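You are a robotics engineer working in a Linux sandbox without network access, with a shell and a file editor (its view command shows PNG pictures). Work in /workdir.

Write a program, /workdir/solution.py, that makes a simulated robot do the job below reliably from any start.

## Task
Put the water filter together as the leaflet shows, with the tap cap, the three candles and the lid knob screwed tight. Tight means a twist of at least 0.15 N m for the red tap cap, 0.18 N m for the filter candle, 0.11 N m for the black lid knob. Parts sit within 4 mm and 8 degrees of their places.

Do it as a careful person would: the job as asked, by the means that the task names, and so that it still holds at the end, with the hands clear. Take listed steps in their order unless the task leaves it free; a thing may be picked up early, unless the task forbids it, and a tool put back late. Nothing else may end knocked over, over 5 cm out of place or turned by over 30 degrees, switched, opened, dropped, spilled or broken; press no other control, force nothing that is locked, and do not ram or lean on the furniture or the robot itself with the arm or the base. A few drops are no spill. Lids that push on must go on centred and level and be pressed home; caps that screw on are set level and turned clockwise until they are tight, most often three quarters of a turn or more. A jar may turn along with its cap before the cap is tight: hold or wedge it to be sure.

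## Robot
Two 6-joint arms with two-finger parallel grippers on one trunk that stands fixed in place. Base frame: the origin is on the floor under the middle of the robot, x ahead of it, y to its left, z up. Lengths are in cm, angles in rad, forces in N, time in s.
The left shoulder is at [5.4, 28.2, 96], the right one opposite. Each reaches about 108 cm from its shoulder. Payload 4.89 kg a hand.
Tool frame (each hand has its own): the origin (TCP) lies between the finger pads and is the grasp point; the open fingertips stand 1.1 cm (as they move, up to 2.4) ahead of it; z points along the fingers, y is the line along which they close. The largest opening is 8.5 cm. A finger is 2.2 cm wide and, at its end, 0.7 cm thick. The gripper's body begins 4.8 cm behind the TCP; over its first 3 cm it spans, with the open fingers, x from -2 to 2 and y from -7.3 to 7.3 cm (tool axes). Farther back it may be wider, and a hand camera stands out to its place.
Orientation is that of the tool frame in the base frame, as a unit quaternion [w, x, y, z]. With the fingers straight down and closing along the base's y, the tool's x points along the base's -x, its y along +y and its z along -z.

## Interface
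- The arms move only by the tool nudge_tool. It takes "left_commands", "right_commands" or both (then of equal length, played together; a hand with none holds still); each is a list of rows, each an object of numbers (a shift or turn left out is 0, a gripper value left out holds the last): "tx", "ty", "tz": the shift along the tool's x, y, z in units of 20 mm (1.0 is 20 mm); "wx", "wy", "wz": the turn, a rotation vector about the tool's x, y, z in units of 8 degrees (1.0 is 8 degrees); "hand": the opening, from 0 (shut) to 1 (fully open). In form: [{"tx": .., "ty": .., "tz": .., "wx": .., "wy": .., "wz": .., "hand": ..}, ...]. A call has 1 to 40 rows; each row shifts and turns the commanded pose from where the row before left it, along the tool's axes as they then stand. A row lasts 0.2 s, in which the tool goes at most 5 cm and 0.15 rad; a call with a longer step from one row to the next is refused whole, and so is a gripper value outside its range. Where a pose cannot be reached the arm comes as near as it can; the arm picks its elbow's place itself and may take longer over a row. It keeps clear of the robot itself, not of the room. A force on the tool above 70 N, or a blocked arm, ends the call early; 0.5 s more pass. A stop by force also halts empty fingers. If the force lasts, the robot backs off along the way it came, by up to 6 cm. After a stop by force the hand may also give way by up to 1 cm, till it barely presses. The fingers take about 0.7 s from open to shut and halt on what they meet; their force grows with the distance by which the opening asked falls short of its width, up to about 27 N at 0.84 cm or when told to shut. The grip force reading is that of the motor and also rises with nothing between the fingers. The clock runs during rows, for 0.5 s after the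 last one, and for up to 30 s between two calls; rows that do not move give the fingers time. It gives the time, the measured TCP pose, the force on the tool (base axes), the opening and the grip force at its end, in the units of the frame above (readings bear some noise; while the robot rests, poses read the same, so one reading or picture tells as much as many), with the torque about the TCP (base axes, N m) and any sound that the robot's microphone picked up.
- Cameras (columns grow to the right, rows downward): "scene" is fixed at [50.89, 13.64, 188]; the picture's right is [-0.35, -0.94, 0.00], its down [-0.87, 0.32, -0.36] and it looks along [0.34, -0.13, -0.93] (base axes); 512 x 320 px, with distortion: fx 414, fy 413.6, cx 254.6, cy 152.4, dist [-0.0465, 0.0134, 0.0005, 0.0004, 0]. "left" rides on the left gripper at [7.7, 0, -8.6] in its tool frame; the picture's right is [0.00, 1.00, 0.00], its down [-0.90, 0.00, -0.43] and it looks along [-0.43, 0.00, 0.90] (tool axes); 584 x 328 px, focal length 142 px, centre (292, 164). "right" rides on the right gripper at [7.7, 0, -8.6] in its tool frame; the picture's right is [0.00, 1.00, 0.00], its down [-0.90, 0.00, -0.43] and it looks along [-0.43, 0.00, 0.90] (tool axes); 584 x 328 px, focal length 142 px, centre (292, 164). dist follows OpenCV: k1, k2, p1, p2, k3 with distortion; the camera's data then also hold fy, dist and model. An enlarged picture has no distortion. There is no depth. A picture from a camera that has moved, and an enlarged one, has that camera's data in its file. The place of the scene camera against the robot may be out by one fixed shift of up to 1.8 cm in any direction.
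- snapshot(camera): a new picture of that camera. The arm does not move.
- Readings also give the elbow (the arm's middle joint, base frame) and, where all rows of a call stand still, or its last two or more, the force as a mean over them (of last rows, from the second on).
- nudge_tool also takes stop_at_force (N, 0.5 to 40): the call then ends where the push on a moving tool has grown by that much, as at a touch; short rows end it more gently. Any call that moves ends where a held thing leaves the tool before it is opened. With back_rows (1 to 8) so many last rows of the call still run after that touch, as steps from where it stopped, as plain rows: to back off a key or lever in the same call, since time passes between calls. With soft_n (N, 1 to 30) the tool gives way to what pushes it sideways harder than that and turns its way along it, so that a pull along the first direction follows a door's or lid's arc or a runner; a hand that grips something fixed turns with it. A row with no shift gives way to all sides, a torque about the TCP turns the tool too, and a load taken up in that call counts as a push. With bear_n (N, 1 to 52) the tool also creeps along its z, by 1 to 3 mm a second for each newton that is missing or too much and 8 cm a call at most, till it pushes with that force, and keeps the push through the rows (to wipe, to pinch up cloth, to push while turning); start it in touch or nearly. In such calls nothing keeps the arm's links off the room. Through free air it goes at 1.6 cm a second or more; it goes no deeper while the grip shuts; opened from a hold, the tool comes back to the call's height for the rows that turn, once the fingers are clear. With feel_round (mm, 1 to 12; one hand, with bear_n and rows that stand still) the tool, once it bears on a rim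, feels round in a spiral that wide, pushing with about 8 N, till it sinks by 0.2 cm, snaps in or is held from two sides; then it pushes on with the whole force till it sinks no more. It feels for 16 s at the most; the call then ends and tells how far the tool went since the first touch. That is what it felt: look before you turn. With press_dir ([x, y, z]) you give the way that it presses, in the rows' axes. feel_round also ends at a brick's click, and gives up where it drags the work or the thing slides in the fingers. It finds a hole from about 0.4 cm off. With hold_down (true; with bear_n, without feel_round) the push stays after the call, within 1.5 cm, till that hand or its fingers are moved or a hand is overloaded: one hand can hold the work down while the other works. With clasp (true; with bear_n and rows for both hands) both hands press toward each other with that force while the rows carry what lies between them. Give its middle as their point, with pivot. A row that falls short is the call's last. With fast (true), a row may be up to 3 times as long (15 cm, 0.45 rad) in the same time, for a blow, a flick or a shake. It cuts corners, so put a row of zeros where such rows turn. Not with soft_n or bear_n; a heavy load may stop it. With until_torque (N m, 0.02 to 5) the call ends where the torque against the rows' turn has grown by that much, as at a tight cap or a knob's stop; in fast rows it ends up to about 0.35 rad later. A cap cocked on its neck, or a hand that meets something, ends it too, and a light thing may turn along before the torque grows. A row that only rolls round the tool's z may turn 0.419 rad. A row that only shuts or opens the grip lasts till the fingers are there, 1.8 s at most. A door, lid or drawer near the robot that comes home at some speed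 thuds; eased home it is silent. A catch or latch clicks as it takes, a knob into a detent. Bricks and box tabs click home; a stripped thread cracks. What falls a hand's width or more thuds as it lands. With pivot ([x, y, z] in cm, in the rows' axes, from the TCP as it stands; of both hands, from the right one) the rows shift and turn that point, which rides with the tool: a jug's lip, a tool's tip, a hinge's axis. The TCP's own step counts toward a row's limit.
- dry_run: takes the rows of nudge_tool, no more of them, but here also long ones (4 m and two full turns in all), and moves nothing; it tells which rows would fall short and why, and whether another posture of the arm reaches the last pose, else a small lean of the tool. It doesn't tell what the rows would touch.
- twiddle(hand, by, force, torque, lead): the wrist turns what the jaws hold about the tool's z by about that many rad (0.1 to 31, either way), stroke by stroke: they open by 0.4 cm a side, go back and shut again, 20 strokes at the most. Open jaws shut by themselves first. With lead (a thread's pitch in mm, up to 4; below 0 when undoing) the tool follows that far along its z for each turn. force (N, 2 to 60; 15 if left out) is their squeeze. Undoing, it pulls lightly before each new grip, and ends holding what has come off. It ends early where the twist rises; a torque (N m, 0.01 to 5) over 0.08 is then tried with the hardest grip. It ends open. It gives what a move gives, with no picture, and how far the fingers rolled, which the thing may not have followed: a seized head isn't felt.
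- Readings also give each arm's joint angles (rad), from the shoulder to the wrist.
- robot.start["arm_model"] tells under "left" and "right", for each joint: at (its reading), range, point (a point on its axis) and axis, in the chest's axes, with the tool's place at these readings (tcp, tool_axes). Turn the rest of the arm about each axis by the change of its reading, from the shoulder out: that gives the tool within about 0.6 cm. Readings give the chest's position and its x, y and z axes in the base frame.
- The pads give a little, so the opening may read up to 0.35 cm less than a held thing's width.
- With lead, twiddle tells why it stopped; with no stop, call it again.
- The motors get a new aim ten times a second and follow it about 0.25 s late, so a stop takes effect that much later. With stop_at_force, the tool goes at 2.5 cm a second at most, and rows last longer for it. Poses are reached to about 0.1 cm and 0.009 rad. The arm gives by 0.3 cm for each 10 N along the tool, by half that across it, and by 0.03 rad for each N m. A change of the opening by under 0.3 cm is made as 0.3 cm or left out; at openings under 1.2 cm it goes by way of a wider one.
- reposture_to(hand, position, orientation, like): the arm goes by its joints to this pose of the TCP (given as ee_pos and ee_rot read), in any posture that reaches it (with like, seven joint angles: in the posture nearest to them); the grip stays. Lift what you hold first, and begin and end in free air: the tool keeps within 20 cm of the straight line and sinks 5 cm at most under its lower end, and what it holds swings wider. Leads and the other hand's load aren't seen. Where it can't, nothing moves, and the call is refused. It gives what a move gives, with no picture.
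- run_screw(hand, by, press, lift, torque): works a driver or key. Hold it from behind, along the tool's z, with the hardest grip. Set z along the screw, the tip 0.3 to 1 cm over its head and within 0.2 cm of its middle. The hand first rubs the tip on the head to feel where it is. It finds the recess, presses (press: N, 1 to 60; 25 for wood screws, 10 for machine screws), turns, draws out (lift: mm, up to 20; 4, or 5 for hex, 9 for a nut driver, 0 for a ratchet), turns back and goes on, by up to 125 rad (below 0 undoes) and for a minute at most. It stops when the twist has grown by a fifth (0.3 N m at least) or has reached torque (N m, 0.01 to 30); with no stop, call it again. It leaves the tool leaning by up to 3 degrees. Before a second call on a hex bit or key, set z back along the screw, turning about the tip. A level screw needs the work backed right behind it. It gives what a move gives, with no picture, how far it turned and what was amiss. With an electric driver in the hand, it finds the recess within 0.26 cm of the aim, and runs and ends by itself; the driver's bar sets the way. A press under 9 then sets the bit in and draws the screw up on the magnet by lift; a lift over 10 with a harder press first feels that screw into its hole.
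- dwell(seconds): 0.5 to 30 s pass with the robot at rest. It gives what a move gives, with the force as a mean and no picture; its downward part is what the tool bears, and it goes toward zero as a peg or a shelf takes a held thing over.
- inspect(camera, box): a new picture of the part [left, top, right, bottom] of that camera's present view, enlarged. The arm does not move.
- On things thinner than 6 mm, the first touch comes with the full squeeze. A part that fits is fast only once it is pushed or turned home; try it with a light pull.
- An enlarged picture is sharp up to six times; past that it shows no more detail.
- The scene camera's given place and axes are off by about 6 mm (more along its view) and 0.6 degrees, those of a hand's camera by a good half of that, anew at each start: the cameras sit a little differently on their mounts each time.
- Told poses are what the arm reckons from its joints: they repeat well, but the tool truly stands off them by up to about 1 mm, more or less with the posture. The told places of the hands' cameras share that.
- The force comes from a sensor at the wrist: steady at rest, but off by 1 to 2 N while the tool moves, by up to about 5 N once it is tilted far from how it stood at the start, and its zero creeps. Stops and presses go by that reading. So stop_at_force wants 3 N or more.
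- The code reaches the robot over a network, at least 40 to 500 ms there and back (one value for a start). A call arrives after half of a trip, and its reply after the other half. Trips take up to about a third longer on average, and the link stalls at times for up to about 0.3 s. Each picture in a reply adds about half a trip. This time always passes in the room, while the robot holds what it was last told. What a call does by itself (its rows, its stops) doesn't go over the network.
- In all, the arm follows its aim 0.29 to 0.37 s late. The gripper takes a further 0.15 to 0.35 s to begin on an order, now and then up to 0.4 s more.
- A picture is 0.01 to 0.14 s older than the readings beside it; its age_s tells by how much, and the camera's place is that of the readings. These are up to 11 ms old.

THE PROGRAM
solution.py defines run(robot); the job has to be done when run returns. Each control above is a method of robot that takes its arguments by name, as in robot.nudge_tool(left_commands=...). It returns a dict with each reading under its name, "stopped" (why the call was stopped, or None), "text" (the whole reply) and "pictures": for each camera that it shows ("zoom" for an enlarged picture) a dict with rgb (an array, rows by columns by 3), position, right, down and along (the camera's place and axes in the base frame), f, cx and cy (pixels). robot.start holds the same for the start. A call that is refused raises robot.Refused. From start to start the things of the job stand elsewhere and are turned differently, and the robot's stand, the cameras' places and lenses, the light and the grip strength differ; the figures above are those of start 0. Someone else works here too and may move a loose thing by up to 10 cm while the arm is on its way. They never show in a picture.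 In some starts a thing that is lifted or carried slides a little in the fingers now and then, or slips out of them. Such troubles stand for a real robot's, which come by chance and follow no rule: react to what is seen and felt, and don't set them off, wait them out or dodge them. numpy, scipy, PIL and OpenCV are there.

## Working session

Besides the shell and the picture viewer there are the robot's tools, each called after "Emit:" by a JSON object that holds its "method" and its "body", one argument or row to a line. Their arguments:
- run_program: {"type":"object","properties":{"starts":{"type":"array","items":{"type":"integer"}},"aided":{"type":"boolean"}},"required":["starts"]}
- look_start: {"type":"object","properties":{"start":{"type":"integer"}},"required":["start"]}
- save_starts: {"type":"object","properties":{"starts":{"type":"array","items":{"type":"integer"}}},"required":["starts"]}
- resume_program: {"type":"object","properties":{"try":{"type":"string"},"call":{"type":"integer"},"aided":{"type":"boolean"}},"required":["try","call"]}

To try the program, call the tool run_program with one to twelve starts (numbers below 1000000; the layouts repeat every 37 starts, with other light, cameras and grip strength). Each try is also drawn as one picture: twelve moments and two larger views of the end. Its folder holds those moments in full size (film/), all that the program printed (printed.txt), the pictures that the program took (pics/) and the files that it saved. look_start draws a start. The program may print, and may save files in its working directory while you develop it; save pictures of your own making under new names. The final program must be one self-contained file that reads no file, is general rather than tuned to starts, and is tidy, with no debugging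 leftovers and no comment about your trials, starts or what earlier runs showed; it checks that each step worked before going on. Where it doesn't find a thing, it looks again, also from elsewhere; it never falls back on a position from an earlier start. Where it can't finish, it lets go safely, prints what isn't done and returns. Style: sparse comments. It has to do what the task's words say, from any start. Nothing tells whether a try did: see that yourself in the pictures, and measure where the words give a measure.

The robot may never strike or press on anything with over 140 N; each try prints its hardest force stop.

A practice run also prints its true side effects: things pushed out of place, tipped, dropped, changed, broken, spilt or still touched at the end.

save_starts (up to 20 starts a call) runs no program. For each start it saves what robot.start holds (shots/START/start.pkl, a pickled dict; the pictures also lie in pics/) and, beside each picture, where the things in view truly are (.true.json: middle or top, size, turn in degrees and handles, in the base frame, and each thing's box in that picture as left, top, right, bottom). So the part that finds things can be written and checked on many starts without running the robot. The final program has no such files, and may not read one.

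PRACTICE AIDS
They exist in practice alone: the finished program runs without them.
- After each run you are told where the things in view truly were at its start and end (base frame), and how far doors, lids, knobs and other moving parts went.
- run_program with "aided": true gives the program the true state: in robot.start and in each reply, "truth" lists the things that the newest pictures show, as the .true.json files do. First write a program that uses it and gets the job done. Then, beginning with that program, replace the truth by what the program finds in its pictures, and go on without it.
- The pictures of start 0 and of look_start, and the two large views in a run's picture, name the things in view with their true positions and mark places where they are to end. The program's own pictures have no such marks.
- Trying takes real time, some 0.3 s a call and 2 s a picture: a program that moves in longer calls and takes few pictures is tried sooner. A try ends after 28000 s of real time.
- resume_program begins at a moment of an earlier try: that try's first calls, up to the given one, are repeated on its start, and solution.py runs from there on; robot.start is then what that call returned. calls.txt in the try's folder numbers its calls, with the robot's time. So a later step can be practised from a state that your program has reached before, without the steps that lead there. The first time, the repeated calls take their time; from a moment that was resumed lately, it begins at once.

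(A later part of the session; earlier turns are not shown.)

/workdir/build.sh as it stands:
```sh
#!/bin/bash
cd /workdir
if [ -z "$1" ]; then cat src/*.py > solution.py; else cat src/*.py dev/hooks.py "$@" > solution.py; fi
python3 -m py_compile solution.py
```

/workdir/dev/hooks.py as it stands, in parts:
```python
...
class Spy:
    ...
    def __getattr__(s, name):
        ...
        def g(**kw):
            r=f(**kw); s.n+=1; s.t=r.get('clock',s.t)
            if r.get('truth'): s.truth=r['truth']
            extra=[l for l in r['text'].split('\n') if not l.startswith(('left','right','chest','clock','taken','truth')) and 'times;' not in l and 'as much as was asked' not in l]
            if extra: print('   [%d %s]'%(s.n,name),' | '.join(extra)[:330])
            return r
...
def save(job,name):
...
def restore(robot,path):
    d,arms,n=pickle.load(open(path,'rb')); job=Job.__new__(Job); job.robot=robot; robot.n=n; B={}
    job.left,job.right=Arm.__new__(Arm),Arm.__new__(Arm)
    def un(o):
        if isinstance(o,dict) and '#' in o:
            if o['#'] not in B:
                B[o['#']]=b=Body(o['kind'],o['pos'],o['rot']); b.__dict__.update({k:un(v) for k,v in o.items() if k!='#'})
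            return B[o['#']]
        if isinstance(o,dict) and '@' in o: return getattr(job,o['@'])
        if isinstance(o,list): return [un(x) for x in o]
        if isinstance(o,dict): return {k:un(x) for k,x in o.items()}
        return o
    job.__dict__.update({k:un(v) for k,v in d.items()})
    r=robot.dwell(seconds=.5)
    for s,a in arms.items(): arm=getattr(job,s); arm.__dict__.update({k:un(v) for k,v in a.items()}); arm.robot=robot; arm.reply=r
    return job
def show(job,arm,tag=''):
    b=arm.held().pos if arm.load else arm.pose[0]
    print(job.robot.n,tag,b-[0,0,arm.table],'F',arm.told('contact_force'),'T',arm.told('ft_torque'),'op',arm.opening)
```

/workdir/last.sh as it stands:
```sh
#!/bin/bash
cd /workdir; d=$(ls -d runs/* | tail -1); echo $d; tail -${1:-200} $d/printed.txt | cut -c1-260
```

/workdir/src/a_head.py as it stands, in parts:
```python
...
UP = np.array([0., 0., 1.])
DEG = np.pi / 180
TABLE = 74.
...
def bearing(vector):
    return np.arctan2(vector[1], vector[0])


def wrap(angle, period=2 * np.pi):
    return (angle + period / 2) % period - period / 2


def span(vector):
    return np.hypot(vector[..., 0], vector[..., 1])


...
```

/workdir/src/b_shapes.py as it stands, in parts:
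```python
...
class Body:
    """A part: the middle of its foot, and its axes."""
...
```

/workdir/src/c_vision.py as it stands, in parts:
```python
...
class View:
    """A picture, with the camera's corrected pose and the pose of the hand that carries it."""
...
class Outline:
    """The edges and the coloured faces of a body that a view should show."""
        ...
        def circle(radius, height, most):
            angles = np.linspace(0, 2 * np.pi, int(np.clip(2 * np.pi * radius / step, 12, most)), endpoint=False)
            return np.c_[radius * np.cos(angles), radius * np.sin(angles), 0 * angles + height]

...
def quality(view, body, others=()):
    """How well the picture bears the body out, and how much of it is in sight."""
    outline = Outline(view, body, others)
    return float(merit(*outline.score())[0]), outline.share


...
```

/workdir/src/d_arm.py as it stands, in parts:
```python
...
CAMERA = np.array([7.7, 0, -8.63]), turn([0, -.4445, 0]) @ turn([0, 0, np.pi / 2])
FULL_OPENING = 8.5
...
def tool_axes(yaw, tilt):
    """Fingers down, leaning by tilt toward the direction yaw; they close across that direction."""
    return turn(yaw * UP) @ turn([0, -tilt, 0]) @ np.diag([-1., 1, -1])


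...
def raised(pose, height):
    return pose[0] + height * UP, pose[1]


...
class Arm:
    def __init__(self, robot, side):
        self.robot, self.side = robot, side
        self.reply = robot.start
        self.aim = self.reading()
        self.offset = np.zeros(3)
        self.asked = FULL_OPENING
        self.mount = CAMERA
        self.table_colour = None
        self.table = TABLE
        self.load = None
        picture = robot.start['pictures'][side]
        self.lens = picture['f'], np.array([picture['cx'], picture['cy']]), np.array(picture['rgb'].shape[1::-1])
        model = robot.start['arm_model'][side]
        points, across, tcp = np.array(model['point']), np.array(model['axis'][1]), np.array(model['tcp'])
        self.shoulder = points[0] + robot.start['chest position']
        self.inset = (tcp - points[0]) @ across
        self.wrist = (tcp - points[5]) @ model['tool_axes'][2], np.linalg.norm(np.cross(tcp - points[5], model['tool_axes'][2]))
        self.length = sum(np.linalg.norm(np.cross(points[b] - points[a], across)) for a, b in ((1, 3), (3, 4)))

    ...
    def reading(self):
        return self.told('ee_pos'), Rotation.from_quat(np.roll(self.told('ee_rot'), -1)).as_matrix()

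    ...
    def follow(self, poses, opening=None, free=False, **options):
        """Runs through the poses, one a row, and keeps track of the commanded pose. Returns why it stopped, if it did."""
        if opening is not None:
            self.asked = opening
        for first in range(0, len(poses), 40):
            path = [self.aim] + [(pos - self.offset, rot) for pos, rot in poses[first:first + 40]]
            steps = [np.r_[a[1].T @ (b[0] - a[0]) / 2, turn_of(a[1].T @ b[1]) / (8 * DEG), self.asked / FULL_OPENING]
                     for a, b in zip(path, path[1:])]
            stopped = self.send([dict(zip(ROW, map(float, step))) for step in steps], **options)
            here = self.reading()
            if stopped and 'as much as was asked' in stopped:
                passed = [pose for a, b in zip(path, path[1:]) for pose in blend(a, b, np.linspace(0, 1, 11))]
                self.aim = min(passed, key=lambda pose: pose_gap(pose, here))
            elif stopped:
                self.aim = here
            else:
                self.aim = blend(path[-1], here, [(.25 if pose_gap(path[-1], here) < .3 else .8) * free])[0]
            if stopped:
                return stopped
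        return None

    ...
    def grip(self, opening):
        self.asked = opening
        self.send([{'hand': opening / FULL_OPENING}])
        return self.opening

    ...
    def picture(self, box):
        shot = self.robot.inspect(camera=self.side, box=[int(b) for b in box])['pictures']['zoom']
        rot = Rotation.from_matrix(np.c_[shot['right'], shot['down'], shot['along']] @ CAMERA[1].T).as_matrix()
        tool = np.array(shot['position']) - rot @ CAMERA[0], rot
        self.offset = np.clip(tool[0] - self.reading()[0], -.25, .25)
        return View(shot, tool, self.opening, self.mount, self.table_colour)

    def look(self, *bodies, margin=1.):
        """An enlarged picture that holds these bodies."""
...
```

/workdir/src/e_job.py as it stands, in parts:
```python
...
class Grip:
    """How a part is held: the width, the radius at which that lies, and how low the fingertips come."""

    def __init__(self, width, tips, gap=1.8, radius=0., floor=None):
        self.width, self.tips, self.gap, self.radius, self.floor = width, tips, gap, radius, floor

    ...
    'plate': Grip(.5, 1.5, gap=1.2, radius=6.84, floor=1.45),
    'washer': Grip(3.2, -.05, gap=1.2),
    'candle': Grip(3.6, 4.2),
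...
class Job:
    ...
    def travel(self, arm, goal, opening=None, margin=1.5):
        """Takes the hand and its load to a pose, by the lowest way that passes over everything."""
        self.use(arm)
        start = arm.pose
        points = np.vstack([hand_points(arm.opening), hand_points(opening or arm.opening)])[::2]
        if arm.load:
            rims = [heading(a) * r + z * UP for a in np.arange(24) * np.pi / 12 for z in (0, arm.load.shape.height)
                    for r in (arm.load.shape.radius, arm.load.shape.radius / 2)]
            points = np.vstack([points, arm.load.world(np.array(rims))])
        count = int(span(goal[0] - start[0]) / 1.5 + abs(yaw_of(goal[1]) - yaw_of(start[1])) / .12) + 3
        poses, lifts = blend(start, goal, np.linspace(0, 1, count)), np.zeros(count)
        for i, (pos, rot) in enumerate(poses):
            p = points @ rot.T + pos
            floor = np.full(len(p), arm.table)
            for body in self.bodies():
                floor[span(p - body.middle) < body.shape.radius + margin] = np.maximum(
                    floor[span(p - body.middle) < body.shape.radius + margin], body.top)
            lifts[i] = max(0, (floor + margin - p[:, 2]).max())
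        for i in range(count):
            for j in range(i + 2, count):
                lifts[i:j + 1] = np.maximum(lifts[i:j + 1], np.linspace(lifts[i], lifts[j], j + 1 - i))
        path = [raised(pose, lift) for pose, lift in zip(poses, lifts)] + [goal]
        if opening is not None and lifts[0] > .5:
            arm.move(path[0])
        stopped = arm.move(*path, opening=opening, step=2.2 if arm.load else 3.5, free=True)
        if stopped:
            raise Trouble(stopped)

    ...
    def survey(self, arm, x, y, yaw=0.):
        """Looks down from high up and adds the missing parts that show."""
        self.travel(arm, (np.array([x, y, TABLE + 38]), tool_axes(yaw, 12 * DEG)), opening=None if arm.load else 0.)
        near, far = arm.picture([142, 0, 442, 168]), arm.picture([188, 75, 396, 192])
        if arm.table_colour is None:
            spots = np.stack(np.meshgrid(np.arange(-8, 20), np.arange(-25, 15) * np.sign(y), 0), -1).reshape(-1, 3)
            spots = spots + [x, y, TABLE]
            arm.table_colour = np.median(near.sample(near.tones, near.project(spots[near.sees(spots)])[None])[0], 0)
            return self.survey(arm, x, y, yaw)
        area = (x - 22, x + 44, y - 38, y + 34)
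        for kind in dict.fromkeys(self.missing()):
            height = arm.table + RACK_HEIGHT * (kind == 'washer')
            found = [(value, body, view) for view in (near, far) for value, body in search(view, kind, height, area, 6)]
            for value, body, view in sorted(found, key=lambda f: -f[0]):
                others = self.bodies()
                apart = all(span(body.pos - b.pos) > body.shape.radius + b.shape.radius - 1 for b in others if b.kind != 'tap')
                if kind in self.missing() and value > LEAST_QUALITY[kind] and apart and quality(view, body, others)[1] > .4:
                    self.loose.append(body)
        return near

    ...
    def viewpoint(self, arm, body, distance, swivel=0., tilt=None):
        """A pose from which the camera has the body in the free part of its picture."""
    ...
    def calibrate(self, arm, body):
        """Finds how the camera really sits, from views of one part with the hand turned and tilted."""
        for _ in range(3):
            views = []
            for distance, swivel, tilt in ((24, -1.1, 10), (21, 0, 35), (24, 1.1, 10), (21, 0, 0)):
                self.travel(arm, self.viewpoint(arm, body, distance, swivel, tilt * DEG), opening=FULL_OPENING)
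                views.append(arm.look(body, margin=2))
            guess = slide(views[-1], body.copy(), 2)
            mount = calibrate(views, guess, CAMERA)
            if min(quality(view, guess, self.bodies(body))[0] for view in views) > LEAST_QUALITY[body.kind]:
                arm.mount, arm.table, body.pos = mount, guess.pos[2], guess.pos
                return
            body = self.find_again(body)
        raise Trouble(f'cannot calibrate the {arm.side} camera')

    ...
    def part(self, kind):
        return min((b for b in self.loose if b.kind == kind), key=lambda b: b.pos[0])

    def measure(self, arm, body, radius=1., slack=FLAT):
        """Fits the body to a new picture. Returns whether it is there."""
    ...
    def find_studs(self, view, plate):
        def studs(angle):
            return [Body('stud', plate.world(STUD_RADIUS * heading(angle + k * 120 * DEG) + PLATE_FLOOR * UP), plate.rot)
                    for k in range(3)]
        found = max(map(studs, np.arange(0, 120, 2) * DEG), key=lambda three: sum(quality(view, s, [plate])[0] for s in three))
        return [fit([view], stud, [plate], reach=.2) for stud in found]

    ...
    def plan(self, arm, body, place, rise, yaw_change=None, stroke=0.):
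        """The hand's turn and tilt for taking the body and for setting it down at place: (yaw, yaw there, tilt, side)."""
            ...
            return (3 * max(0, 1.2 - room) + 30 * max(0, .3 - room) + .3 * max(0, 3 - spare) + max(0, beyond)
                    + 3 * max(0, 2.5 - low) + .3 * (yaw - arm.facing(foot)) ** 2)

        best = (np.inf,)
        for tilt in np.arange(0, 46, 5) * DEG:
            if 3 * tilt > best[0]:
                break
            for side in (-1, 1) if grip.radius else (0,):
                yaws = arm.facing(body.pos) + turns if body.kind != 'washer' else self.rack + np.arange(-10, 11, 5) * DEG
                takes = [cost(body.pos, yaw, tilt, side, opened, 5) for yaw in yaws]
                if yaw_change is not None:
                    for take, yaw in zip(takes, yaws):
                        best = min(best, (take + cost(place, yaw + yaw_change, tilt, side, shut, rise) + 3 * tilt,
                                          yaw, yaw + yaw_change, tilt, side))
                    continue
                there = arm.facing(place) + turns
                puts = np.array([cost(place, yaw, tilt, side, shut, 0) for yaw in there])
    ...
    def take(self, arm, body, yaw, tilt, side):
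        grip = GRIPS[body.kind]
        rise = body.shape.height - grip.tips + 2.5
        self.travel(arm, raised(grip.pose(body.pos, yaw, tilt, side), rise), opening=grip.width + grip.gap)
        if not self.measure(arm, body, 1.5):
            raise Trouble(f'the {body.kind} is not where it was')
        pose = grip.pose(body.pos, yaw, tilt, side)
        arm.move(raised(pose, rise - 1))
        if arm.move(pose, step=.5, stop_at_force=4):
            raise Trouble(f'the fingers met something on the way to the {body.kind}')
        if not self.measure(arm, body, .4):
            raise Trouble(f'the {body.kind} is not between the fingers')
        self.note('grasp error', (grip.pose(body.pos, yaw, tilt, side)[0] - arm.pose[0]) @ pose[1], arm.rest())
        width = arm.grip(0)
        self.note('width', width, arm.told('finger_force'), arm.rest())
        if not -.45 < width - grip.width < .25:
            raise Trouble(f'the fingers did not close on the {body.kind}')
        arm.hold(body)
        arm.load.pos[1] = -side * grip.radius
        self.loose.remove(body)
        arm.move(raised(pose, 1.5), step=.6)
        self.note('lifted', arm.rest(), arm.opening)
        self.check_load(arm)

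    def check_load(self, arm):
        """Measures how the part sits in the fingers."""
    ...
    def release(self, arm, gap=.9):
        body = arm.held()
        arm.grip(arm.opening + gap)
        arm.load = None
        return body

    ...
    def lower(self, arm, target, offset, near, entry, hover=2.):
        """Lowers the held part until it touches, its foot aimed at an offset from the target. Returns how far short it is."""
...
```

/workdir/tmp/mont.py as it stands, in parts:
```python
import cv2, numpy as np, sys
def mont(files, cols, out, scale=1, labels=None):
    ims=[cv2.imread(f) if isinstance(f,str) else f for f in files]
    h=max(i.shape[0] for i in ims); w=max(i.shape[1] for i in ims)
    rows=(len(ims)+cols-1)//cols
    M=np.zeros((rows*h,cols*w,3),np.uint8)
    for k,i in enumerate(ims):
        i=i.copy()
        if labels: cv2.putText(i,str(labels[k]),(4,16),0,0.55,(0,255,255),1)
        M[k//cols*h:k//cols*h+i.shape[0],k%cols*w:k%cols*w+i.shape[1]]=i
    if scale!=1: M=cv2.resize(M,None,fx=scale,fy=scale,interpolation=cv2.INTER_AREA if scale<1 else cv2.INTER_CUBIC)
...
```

View /workdir/tmp/m.png

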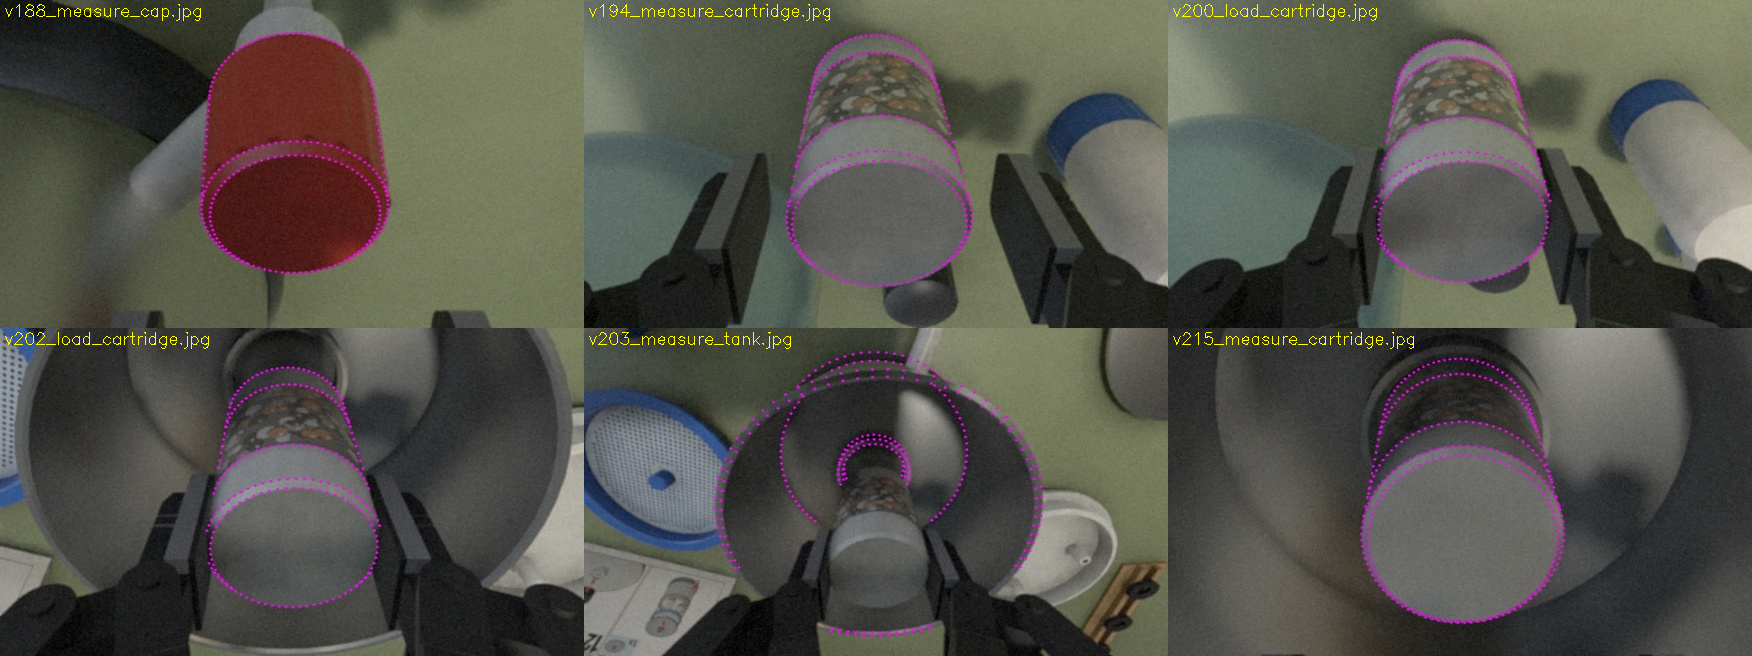

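```bash
cd /workdir && python3 - <<'E'
p='src/d_arm.py'; s=open(p).read()
s=s.replace("if stopped and 'as much as was asked' in stopped:","if stopped and 'as far along' in stopped:")
open(p,'w').write(s)
p='dev/hooks.py'; s=open(p).read()
s=s.replace("and 'as much as was asked' not in l]","and 'as much as was asked' not in l and 'the amount asked' not in l]")
open(p,'w').write(s)
E
cat > dev/x2.py <<'E'
def run(robot):
    robot=Spy(robot); job=restore(robot,'/workdir/runs/014_start0/state_cartridge.pkl')
    arm=job.left; tank=job.tank; plate=job.part('plate')
    job.travel(arm,job.viewpoint(arm,tank,26,tilt=10*DEG),opening=FULL_OPENING)
    job.measure(arm,tank,1)
    job.travel(arm,job.viewpoint(arm,plate,20,tilt=10*DEG))
    job.measure(arm,plate,1)
    v=arm.look(plate); studs=job.find_studs(v,plate)
    for s in studs: print(s.pos-plate.pos,span(s.pos-plate.pos),bearing(s.pos-plate.pos)/DEG,quality(v,s,[plate]))
    change=wrap(bearing(tank.pos-job.tap.pos)-bearing(studs[0].pos-plate.pos),120*DEG)
    yaw,yaw2,tilt,side=job.plan(arm,plate,tank.pos+11.7*UP,3,yaw_change=change)
    job.take(arm,plate,yaw,tilt,side)
    print(job.lower(arm,tank,11.7*UP,tool_axes(yaw2,tilt),.8,hover=2))
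    job.check_load(arm)
    b=job.release(arm); job.travel(arm,raised(arm.pose,4)); job.built.append(b)
    job.measure(arm,b,.1,(.3,.3,.3,.05,.05,1e-4))
    job.travel(arm,job.viewpoint(arm,b,19,tilt=10*DEG),opening=FULL_OPENING)
    job.measure(arm,b,.1,(.3,.3,.3,.05,.05,1e-4))
    v=arm.look(b); job.studs=job.find_studs(v,b); job.plate=b
    for s in job.studs: print(s.pos-b.pos,span(s.pos-b.pos),bearing(s.pos-b.pos)/DEG,quality(v,s,[b]))
    save(job,'plate')
E
./build.sh dev/x2.py
```

```text
(no output)
```

Emit:
{"method": "resume_program", "body": {
  "try": "014_start0",
  "call": 239
}}

```text
start 0: the program ran to its end; ended at 577 s after 32 calls; force stops 0; side effects: none; picture: runs/015_start0/film.png
truly, at the start (base frame, cm): steel lower tank middle [85.5, -2.3, 80.2], turned -93.0 degrees; orange valve pin middle [68.8, -12.5, 75.7], turned -77.0 degrees; mineral cartridge middle [70.5, -31.2, 77.4], turned -113.0 degrees; candle plate middle [93.1, 17.5, 75.6], turned -85.0 degrees; black washer middle [105.7, 37.7, 75.5], turned -69.0 degrees; black washer middle [99.6, 35.4, 75.5], turned -69.0 degrees; black washer middle [93.5, 33.1, 75.5], turned -69.0 degrees; yellow sealing ring middle [73.3, 41.2, 74.4], turned -98.0 degrees; clear upper tank middle [75.5, -43.8, 79.0], turned -91.0 degrees; blue sieve middle [95.6, -20.2, 74.9], turned -90.0 degrees; steel lid middle [70.0, 17.1, 76.1], turned -87.0 degrees; red tap cap middle [66.9, -21.1, 75.5], turned -102.0 degrees; filter candle middle [73.8, -15.4, 77.6], turned -83.0 degrees; filter candle middle [82.9, -22.4, 77.6], turned -122.0 degrees; filter candle middle [75.5, -23.9, 77.6], turned -96.0 degrees; black lid knob middle [80.1, -32.7, 75.2], turned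 -90.0 degrees
truly, at the end (base frame, cm): steel lower tank middle [85.2, -2.4, 80.2], turned -92.0 degrees; candle plate middle [87.7, -2.5, 87.3], turned -94.0 degrees; black washer middle [105.7, 37.7, 75.5], turned -69.0 degrees; black washer middle [99.6, 35.4, 75.5], turned -69.0 degrees; black washer middle [93.5, 33.1, 75.5], turned -69.0 degrees; yellow sealing ring middle [73.3, 41.2, 74.4], turned -98.0 degrees; clear upper tank middle [75.5, -43.8, 79.0], turned -91.0 degrees; blue sieve middle [95.6, -20.2, 74.9], turned -90.0 degrees; steel lid middle [70.0, 17.1, 76.1], turned -87.0 degrees; red tap cap middle [75.8, -2.1, 81.0], turned -79.0 degrees; filter candle middle [73.8, -15.4, 77.6], turned -83.0 degrees; filter candle middle [82.9, -22.4, 77.6], turned -122.0 degrees; filter candle middle [75.5, -23.9, 77.6], turned -96.0 degrees; black lid knob middle [80.1, -32.7, 75.2], turned -90.0 degrees; water filter leaflet middle [115.9, -34.7, 87.3], turned -93.0 degrees
243 measure tank [87.53 -2.5  74.  ] lean 0.0 0.47 0.94 [-0.2   0.02 -0.  ]
245 measure plate [92.88 17.48 73.92] lean 0.0 0.89 1.00 [-0.01 -0.    0.  ]
[4.02 0.33 1.3 ] 4.0298389123846645 4.626362627486428 (0.7795276831635222, np.float64(1.0))
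[-2.29  3.28  1.3 ] 3.9995573271377896 124.9304133975988 (0.8212451646389282, np.float64(1.0))
[-1.7  -3.62  1.3 ] 4.000325374425507 -115.07999977941351 (0.7579699169467333, np.float64(1.0))
246 plan plate (1.99 0.57 0.43 0.00 1)
248 measure plate [92.89 17.46 73.92] lean 0.0 0.91 0.84 [ 0.01 -0.02 -0.  ]
251 measure plate [92.89 17.44 73.92] lean 0.0 0.85 0.76 [-0.   -0.02 -0.  ]
252 grasp error [-0.   -0.    0.08] [0.4  0.12 1.13]
254 width 0.55 26.0 [0.32 0.27 1.2 ]
256 lifted [ 0.17  0.38 -1.8 ] 0.55
257 load plate [92.8  17.48 75.35] lean 0.9 0.88 0.69 [0.08 0.06 0.02] [-0.67  0.08  0.  ]
259 load plate [87.55 -2.45 88.41] lean 0.3 0.86 0.69 [-0.    0.    0.02] [-0.03  0.04 -0.  ]
260 measure tank [87.53 -2.52 74.  ] lean 0.0 0.42 0.23 [ 0.   -0.02 -0.  ]
262 over [-0.02 -0.02  1.24] [ 0.17  0.06 -0.79]
264 down [ 0.05 -0.   -0.02] [1.03 0.29 1.06] True
-0.022530550781183933
265 load plate [87.52 -2.52 85.63] lean 0.1 0.86 0.69 [0.   0.01 0.02] [-0.28  0.1  -0.  ]
268 measure plate [87.52 -2.54 85.62] lean 0.2 0.88 0.83 [ 0.01 -0.02 -0.01]
270 measure plate [87.5  -2.49 85.61] lean 0.1 0.84 1.00 [-0.02  0.05 -0.  ]
[ 4.04 -0.29  1.29] 4.0461664528909855 -4.123443282939116 (0.7360380877918743, np.float64(1.0))
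[-1.78  3.58  1.31] 3.996122191780445 116.42053198897422 (0.7280434547735677, np.float64(1.0))
[-2.22 -3.34  1.3 ] 4.011589948743461 -123.57547694378972 (0.7637193789918264, np.float64(1.0))
== state plate call 271 t 575.1
```

```bash
cd /workdir && ./last.sh | head -8; python3 tmp/mont.py tmp/m.png 3 .8 $(ls -d runs/* | tail -1)/v*.jpg
```

```text
runs/015_start0
243 measure tank [87.53 -2.5  74.  ] lean 0.0 0.47 0.94 [-0.2   0.02 -0.  ]
245 measure plate [92.88 17.48 73.92] lean 0.0 0.89 1.00 [-0.01 -0.    0.  ]
[4.02 0.33 1.3 ] 4.0298389123846645 4.626362627486428 (0.7795276831635222, np.float64(1.0))
[-2.29  3.28  1.3 ] 3.9995573271377896 124.9304133975988 (0.8212451646389282, np.float64(1.0))
[-1.7  -3.62  1.3 ] 4.000325374425507 -115.07999977941351 (0.7579699169467333, np.float64(1.0))
246 plan plate (1.99 0.57 0.43 0.00 1)
248 measure plate [92.89 17.46 73.92] lean 0.0 0.91 0.84 [ 0.01 -0.02 -0.  ]
```

View /workdir/tmp/m.png

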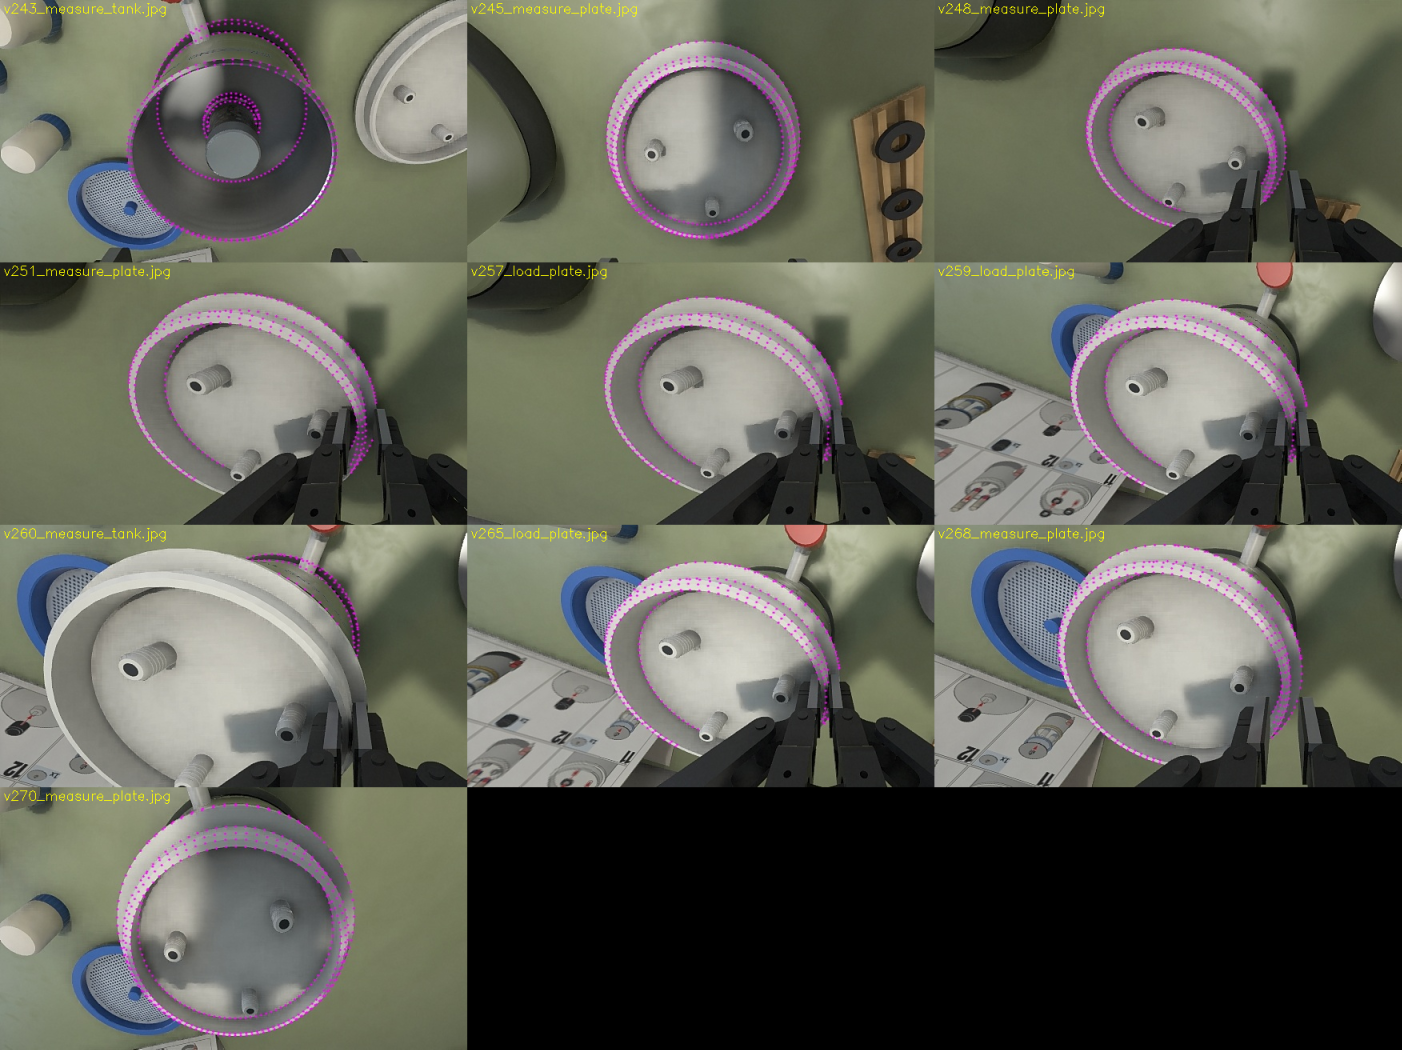

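```bash
cd /workdir && python3 - <<'E'
p='src/d_arm.py'; s=open(p).read()
s=s.replace("        self.table = TABLE\n","        self.shift = np.zeros(3)\n")
s=s.replace("""        tool = np.array(shot['position']) - rot @ CAMERA[0], rot
        self.offset = np.clip(tool[0] - self.reading()[0], -.25, .25)
        return View(shot, tool, self.opening, self.mount, self.table_colour)""","""        pos = np.array(shot['position']) - rot @ CAMERA[0]
        self.offset = np.clip(pos - self.reading()[0], -.25, .25) + self.shift
        return View(shot, (pos + self.shift, rot), self.opening, self.mount, self.table_colour)""")
open(p,'w').write(s)
p='src/e_job.py'; s=open(p).read()
s=s.replace("np.full(len(p), arm.table)","np.full(len(p), TABLE)").replace("height = arm.table + RACK","height = TABLE + RACK")
s=s.replace("arm.mount, arm.table, body.pos = mount, guess.pos[2], guess.pos","arm.mount, arm.shift = mount, (TABLE - guess.pos[2]) * UP\n                arm.offset, body.pos = arm.offset + arm.shift, guess.pos + arm.shift")
open(p,'w').write(s)
p='dev/hooks.py'; s=open(p).read()
s=s.replace("b-[0,0,arm.table]","b-[0,0,TABLE]")
s=s.replace("arm.robot=robot; arm.reply=r\n","arm.robot=robot; arm.reply=r\n    for arm in (job.left,job.right):\n        if not hasattr(arm,'shift'): arm.shift=(TABLE-arm.table)*UP\n")
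open(p,'w').write(s)
E
cat > dev/x2.py <<'E'
def run(robot):
    robot=Spy(robot); job=restore(robot,'/workdir/runs/015_start0/state_plate.pkl')
    arm=job.left; plate=job.plate; plate.pos[2]=TABLE+11.7; plate.rot=np.eye(3)
    for s in job.studs: s.pos[2]=TABLE+13; s.rot=np.eye(3)
    job.built+=job.studs
    for stud in sorted(job.studs,key=lambda s:-s.pos[0]):
        w=job.part('washer')
        yaw,yaw2,tilt,side=job.plan(arm,w,stud.pos+.8*UP,4)
        job.take(arm,w,yaw,tilt,side)
        print(job.lower(arm,stud,1.3*UP,tool_axes(yaw2,tilt),.7,hover=2))
        b=job.release(arm,.6); job.travel(arm,raised(arm.pose,4)); job.built.append(b); b.pos[2]=TABLE+13
        job.measure(arm,b,.1,(.1,.1,.5,.1,.1,1e-4))
    save(job,'washers')
E
./build.sh dev/x2.py
```

```text
(no output)
```

Emit:
{"method": "resume_program", "body": {
  "try": "015_start0",
  "call": 271
}}

```text
start 0: the program crashed; ended at 594 s after 9 calls; force stops 0; side effects: wf rest is still touched; wf washer2 is still touched; picture: runs/016_start0/film.png
truly, at the start (base frame, cm): steel lower tank middle [85.5, -2.3, 80.2], turned -93.0 degrees; orange valve pin middle [68.8, -12.5, 75.7], turned -77.0 degrees; mineral cartridge middle [70.5, -31.2, 77.4], turned -113.0 degrees; candle plate middle [93.1, 17.5, 75.6], turned -85.0 degrees; black washer middle [105.7, 37.7, 75.5], turned -69.0 degrees; black washer middle [99.6, 35.4, 75.5], turned -69.0 degrees; black washer middle [93.5, 33.1, 75.5], turned -69.0 degrees; yellow sealing ring middle [73.3, 41.2, 74.4], turned -98.0 degrees; clear upper tank middle [75.5, -43.8, 79.0], turned -91.0 degrees; blue sieve middle [95.6, -20.2, 74.9], turned -90.0 degrees; steel lid middle [70.0, 17.1, 76.1], turned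 -87.0 degrees; red tap cap middle [66.9, -21.1, 75.5], turned -102.0 degrees; filter candle middle [73.8, -15.4, 77.6], turned -83.0 degrees; filter candle middle [82.9, -22.4, 77.6], turned -122.0 degrees; filter candle middle [75.5, -23.9, 77.6], turned -96.0 degrees; black lid knob middle [80.1, -32.7, 75.2], turned -90.0 degrees
truly, at the end (base frame, cm): steel lower tank middle [85.2, -2.4, 80.2], turned -92.0 degrees; candle plate middle [87.7, -2.5, 87.3], turned -94.0 degrees; black washer middle [105.7, 37.6, 75.5], turned -70.0 degrees; black washer middle [99.6, 35.4, 75.5], turned -70.0 degrees; black washer middle [93.5, 33.1, 75.6], turned -68.0 degrees; yellow sealing ring middle [73.3, 41.2, 74.4], turned -98.0 degrees; clear upper tank middle [75.5, -43.8, 79.0], turned -91.0 degrees; blue sieve middle [95.6, -20.2, 74.9], turned -90.0 degrees; steel lid middle [70.0, 17.1, 76.1], turned -87.0 degrees; red tap cap middle [75.8, -2.1, 81.0], turned -79.0 degrees; filter candle middle [73.8, -15.4, 77.6], turned -83.0 degrees; filter candle middle [82.9, -22.4, 77.6], turned -122.0 degrees; filter candle middle [75.5, -23.9, 77.6], turned -96.0 degrees; black lid knob middle [80.1, -32.7, 75.2], turned -90.0 degrees; drying rest middle [99.6, 35.4, 74.6], turned 20.0 degrees
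272 plan washer (3.71 0.19 -0.17 0.35 0)
274 measure washer [93.34 33.02 75.3 ] lean 0.0 0.72 1.00 [ 0.52 -0.3  -0.  ]
277 measure washer [93.32 33.   75.3 ] lean 0.0 0.64 1.00 [-0.01 -0.02 -0.  ]
278 grasp error [-0.07 -0.02 -0.12] [0.54 0.45 0.18]
280 width 2.60 26.7 [0.66 0.46 1.53]
Traceback (most recent call last):
  File "solution.py", line 1040, in run
    job.take(arm,w,yaw,tilt,side)
    ~~~~~~~~^^^^^^^^^^^^^^^^^^^^^
  File "solution.py", line 893, in take
    raise Trouble(f'the fingers did not close on the {body.kind}')
<run_path>.Trouble: the fingers did not close on the washer
```

```bash
cd /workdir && ./last.sh | head -20; python3 tmp/mont.py tmp/m.png 4 .7 $(ls -d runs/* | tail -1)/v*.jpg
```

```text
runs/016_start0
272 plan washer (3.71 0.19 -0.17 0.35 0)
274 measure washer [93.34 33.02 75.3 ] lean 0.0 0.72 1.00 [ 0.52 -0.3  -0.  ]
277 measure washer [93.32 33.   75.3 ] lean 0.0 0.64 1.00 [-0.01 -0.02 -0.  ]
278 grasp error [-0.07 -0.02 -0.12] [0.54 0.45 0.18]
280 width 2.60 26.7 [0.66 0.46 1.53]
Traceback (most recent call last):
  File "solution.py", line 1040, in run
    job.take(arm,w,yaw,tilt,side)
    ~~~~~~~~^^^^^^^^^^^^^^^^^^^^^
  File "solution.py", line 893, in take
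    raise Trouble(f'the fingers did not close on the {body.kind}')
<run_path>.Trouble: the fingers did not close on the washer
```

View /workdir/tmp/m.png

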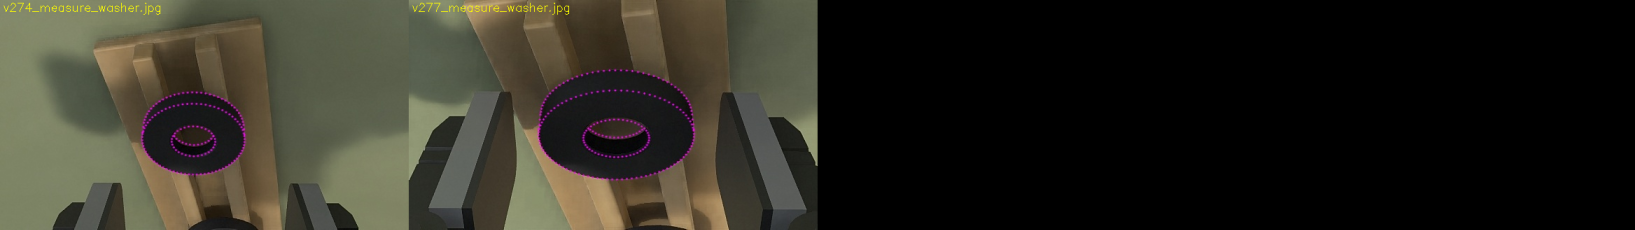

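```bash
cd /workdir && python3 - <<'E'
p='src/e_job.py'; s=open(p).read()
s=s.replace("def __init__(self, width, tips, gap=1.8, radius=0., floor=None):\n        self.width, self.tips, self.gap, self.radius, self.floor = width, tips, gap, radius, floor",
"def __init__(self, width, tips, gap=1.8, radius=0., floor=None, shut=0.):\n        self.width, self.tips, self.gap, self.radius, self.floor, self.shut = width, tips, gap, radius, floor, shut")
s=s.replace("'washer': Grip(3.2, -.05, gap=1.2),","'washer': Grip(3.0, -.05, gap=1.4, shut=2.75),")
s=s.replace("width = arm.grip(0)\n","width = arm.grip(grip.shut)\n")
s=s.replace("self.rack + np.arange(-10, 11, 5) * DEG","[self.rack]")
open(p,'w').write(s)
E
./build.sh dev/x2.py
```

```text
(no output)
```

Emit:
{"method": "resume_program", "body": {
  "try": "015_start0",
  "call": 271
}}

```text
start 0: the program ran to its end; ended at 691 s after 64 calls; force stops 0; side effects: none; picture: runs/017_start0/film.png
truly, at the start (base frame, cm): steel lower tank middle [85.5, -2.3, 80.2], turned -93.0 degrees; orange valve pin middle [68.8, -12.5, 75.7], turned -77.0 degrees; mineral cartridge middle [70.5, -31.2, 77.4], turned -113.0 degrees; candle plate middle [93.1, 17.5, 75.6], turned -85.0 degrees; black washer middle [105.7, 37.7, 75.5], turned -69.0 degrees; black washer middle [99.6, 35.4, 75.5], turned -69.0 degrees; black washer middle [93.5, 33.1, 75.5], turned -69.0 degrees; yellow sealing ring middle [73.3, 41.2, 74.4], turned -98.0 degrees; clear upper tank middle [75.5, -43.8, 79.0], turned -91.0 degrees; blue sieve middle [95.6, -20.2, 74.9], turned -90.0 degrees; steel lid middle [70.0, 17.1, 76.1], turned -87.0 degrees; red tap cap middle [66.9, -21.1, 75.5], turned -102.0 degrees; filter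 candle middle [73.8, -15.4, 77.6], turned -83.0 degrees; filter candle middle [82.9, -22.4, 77.6], turned -122.0 degrees; filter candle middle [75.5, -23.9, 77.6], turned -96.0 degrees; black lid knob middle [80.1, -32.7, 75.2], turned -90.0 degrees
truly, at the end (base frame, cm): steel lower tank middle [85.2, -2.4, 80.2], turned -92.0 degrees; candle plate middle [87.7, -2.5, 87.3], turned -94.0 degrees; black washer middle [85.5, -5.8, 87.2], turned 167.0 degrees; black washer middle [85.0, 2.8, 88.4], turned -153.0 degrees; black washer middle [88.8, -2.1, 87.2], turned -101.0 degrees; yellow sealing ring middle [73.3, 41.2, 74.4], turned -98.0 degrees; clear upper tank middle [75.5, -43.8, 79.0], turned -91.0 degrees; blue sieve middle [95.6, -20.2, 74.9], turned -90.0 degrees; steel lid middle [70.0, 17.1, 76.1], turned -87.0 degrees; red tap cap middle [75.8, -2.1, 81.0], turned -79.0 degrees; filter candle middle [73.8, -15.4, 77.6], turned -83.0 degrees; filter candle middle [82.9, -22.4, 77.6], turned -122.0 degrees; filter candle middle [75.5, -23.9, 77.6], turned -96.0 degrees; black lid knob middle [80.1, -32.7, 75.2], turned -90.0 degrees; water filter leaflet middle [115.9, -34.7, 87.3], turned -93.0 degrees
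272 plan washer (3.58 0.37 -0.17 0.35 0)
274 measure washer [93.32 33.02 75.3 ] lean 0.0 0.71 1.00 [ 0.5  -0.29 -0.  ]
277 measure washer [93.33 33.03 75.3 ] lean 0.0 0.65 1.00 [ 0.01  0.01 -0.  ]
278 grasp error [-0.01 -0.02 -0.08] [0.74 0.18 0.24]
280 width 3.00 4.9 [0.76 0.11 0.57]
282 lifted [ 0.8   0.48 -0.34] 3.00
283 load washer [93.74 33.16 76.5 ] lean 2.0 0.62 0.76 [-0.34 -0.01  0.47] [ 0.2  -2.07 -0.07]
285 load washer [91.58 -2.82 90.86] lean 0.3 0.73 0.76 [-0.06 -0.01  0.07] [ 0.1  -0.13 -0.03]
286 measure stud [91.52 -2.8  87.  ] lean 0.0 0.71 1.00 [-0.02 -0.02  0.  ]
288 over [-0.02  0.03  1.06] [0.69 0.36 0.82]
290 down [ 0.    0.03 -0.02] [0.75 0.83 0.53] True
-0.022900535142795775
293 measure washer [91.61 -2.81 86.93] lean 4.6 0.03 0.78 [ 0.11 -0.04 -0.07]
293 plan washer (2.38 0.37 -1.02 0.17 0)
295 measure washer [99.4  35.33 75.3 ] lean 0.0 0.78 1.00 [ 0.44 -0.34 -0.  ]
298 measure washer [99.4 35.3 75.3] lean 0.0 0.67 1.00 [ 0.   -0.02  0.  ]
299 grasp error [-0.01 -0.02  0.06] [1.   0.63 0.96]
301 width 3.00 5.5 [0.98 0.56 1.51]
303 lifted [0.4  0.45 0.03] 3.00
304 load washer [99.88 35.5  76.21] lean 4.5 0.67 0.78 [-0.42 -0.01  0.59] [-0.03 -4.55  0.01]
306 load washer [85.7   1.05 90.98] lean 0.9 0.64 0.79 [-0.05 -0.    0.07] [-0.08 -0.8   0.01]
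307 measure stud [85.79  1.13 87.  ] lean 0.0 0.44 0.56 [0.07 0.04 0.  ]
309 over [0.01 0.   1.19] [-0.19  0.5   1.22]
311 down [-0.   -0.02 -0.31] [0.22 0.02 1.09] True
-0.29415924549741135
314 measure washer [85.74  1.25 87.04] lean 9.8 0.05 0.84 [-0.04  0.13  0.04]
314 plan washer (7.53 0.37 -1.79 0.79 0)
316 measure washer [105.44  37.64  75.3 ] lean 0.0 0.74 1.00 [ 0.44 -0.35 -0.  ]
319 measure washer [105.37  37.61  75.3 ] lean 0.0 0.78 1.00 [-0.07 -0.03 -0.  ]
320 grasp error [ 0.05 -0.02 -0.06] [ 2.11  0.45 -0.87]
322 width 3.00 5.8 [ 2.25  0.42 -0.21]
324 lifted [ 2.04  0.59 -1.23] 3.00
325 load washer [105.75  37.76  76.67] lean 0.2 0.75 0.75 [-0.21 -0.    0.34] [ 0.01 -0.22 -0.01]
327 load washer [85.24 -5.75 91.03] lean 0.1 0.37 0.74 [ 0.1  -0.01 -0.16] [ 0.08 -0.17 -0.08]
328 measure stud [85.28 -5.93 87.  ] lean 0.0 0.45 1.00 [-0.  -0.1  0. ]
330 over [-0.02 -0.03  1.08] [1.24 0.73 2.15]
332 down [-0.01 -0.05 -0.6 ] [1.32 0.83 2.18] False
-0.5906805394272965
335 measure washer [85.27 -5.9  86.98] lean 0.1 0.65 0.82 [-0.    0.08 -0.02]
== state washers call 335 t 690.6
```

```bash
cd /workdir && ./last.sh | head -20; python3 tmp/mont.py tmp/m.png 6 .5 $(ls -d runs/* | tail -1)/v*.jpg
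```

```text
runs/017_start0
272 plan washer (3.58 0.37 -0.17 0.35 0)
274 measure washer [93.32 33.02 75.3 ] lean 0.0 0.71 1.00 [ 0.5  -0.29 -0.  ]
277 measure washer [93.33 33.03 75.3 ] lean 0.0 0.65 1.00 [ 0.01  0.01 -0.  ]
278 grasp error [-0.01 -0.02 -0.08] [0.74 0.18 0.24]
280 width 3.00 4.9 [0.76 0.11 0.57]
282 lifted [ 0.8   0.48 -0.34] 3.00
283 load washer [93.74 33.16 76.5 ] lean 2.0 0.62 0.76 [-0.34 -0.01  0.47] [ 0.2  -2.07 -0.07]
285 load washer [91.58 -2.82 90.86] lean 0.3 0.73 0.76 [-0.06 -0.01  0.07] [ 0.1  -0.13 -0.03]
286 measure stud [91.52 -2.8  87.  ] lean 0.0 0.71 1.00 [-0.02 -0.02  0.  ]
288 over [-0.02  0.03  1.06] [0.69 0.36 0.82]
290 down [ 0.    0.03 -0.02] [0.75 0.83 0.53] True
-0.022900535142795775
293 measure washer [91.61 -2.81 86.93] lean 4.6 0.03 0.78 [ 0.11 -0.04 -0.07]
293 plan washer (2.38 0.37 -1.02 0.17 0)
295 measure washer [99.4  35.33 75.3 ] lean 0.0 0.78 1.00 [ 0.44 -0.34 -0.  ]
298 measure washer [99.4 35.3 75.3] lean 0.0 0.67 1.00 [ 0.   -0.02  0.  ]
299 grasp error [-0.01 -0.02  0.06] [1.   0.63 0.96]
301 width 3.00 5.5 [0.98 0.56 1.51]
303 lifted [0.4  0.45 0.03] 3.00
```

View /workdir/tmp/m.png

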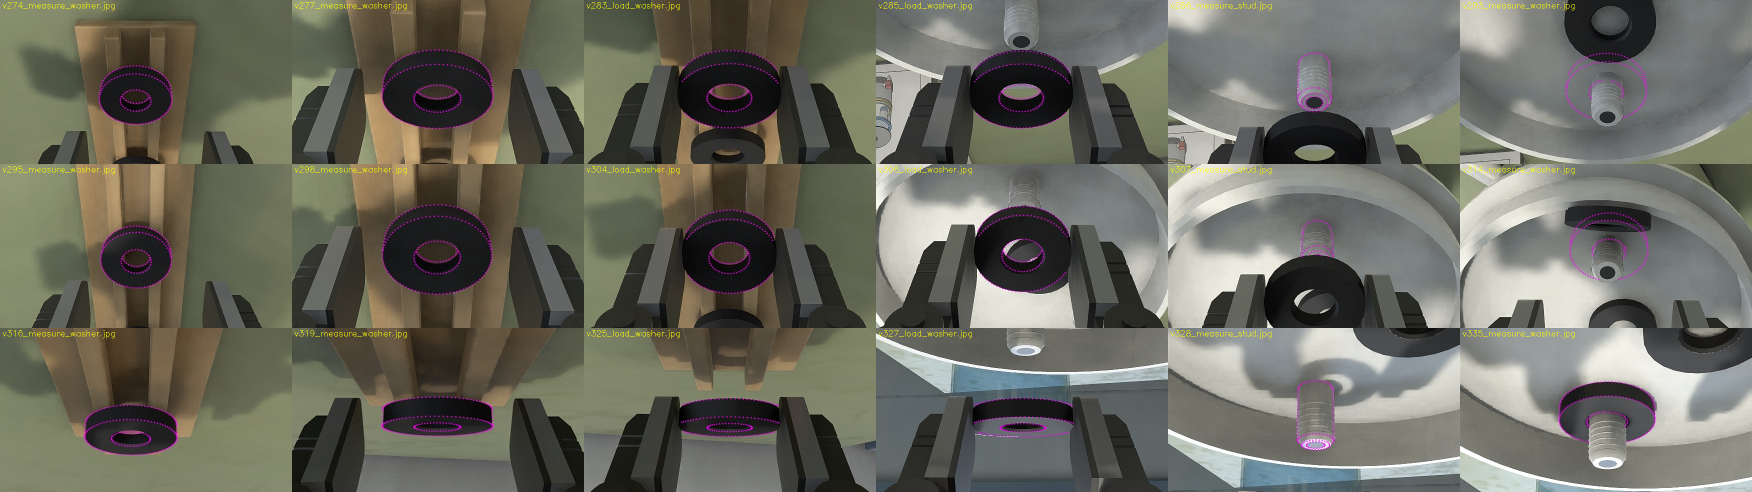

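```bash
cd /workdir && cat > dev/off.py <<'E'
import glob,pickle,sys
src=''.join(open(f).read() for f in sorted(glob.glob('/workdir/src/*.py')))
exec(src)
np.set_printoptions(precision=3,suppress=True,linewidth=200)
sys.path.insert(0,'/workdir/tmp')
from mont import mont
def load(path):
    pic,tool,op,mount,tc,bs=pickle.load(open(path,'rb'))
    v=View(pic,tool,op,mount,tc); bs=[Body(*b) for b in bs]
    return v,bs[0],bs[1:]
def draw(v,b,others=(),s=2,gamma=.6):
    im=cv2.resize((255*(v.rgb[...,::-1]/255.)**gamma).astype('u1'),None,fx=s,fy=s,interpolation=cv2.INTER_CUBIC)
    for bb in (b if isinstance(b,list) else [b]):
        for p in Outline(v,bb,others).pixels: cv2.circle(im,(int(((p[0]+.5)*s-.5)*16),int(((p[1]+.5)*s-.5)*16)),14,(255,0,255),-1,cv2.LINE_AA,4)
    return im
E
cat > tmp/t.py <<'E'
exec(open('/workdir/dev/off.py').read())
ims=[]
for a,b in ((277,283),(298,304)):
    v0,w0,o=load('runs/017_start0/v%d.pkl'%a); v1,w1,o=load('runs/017_start0/v%d.pkl'%b)
    loc=(w0.pos-v0.tool[0])@v0.tool[1]; loc[1]=0
    w=Body('washer',v1.tool[0]+v1.tool[1]@loc)
    ims+=[draw(v0,w0)[100:560,200:960],draw(v1,w)[100:560,200:960]]
mont(ims,2,'tmp/m.png')
E
python3 tmp/t.py
```

```text
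(no output)
```

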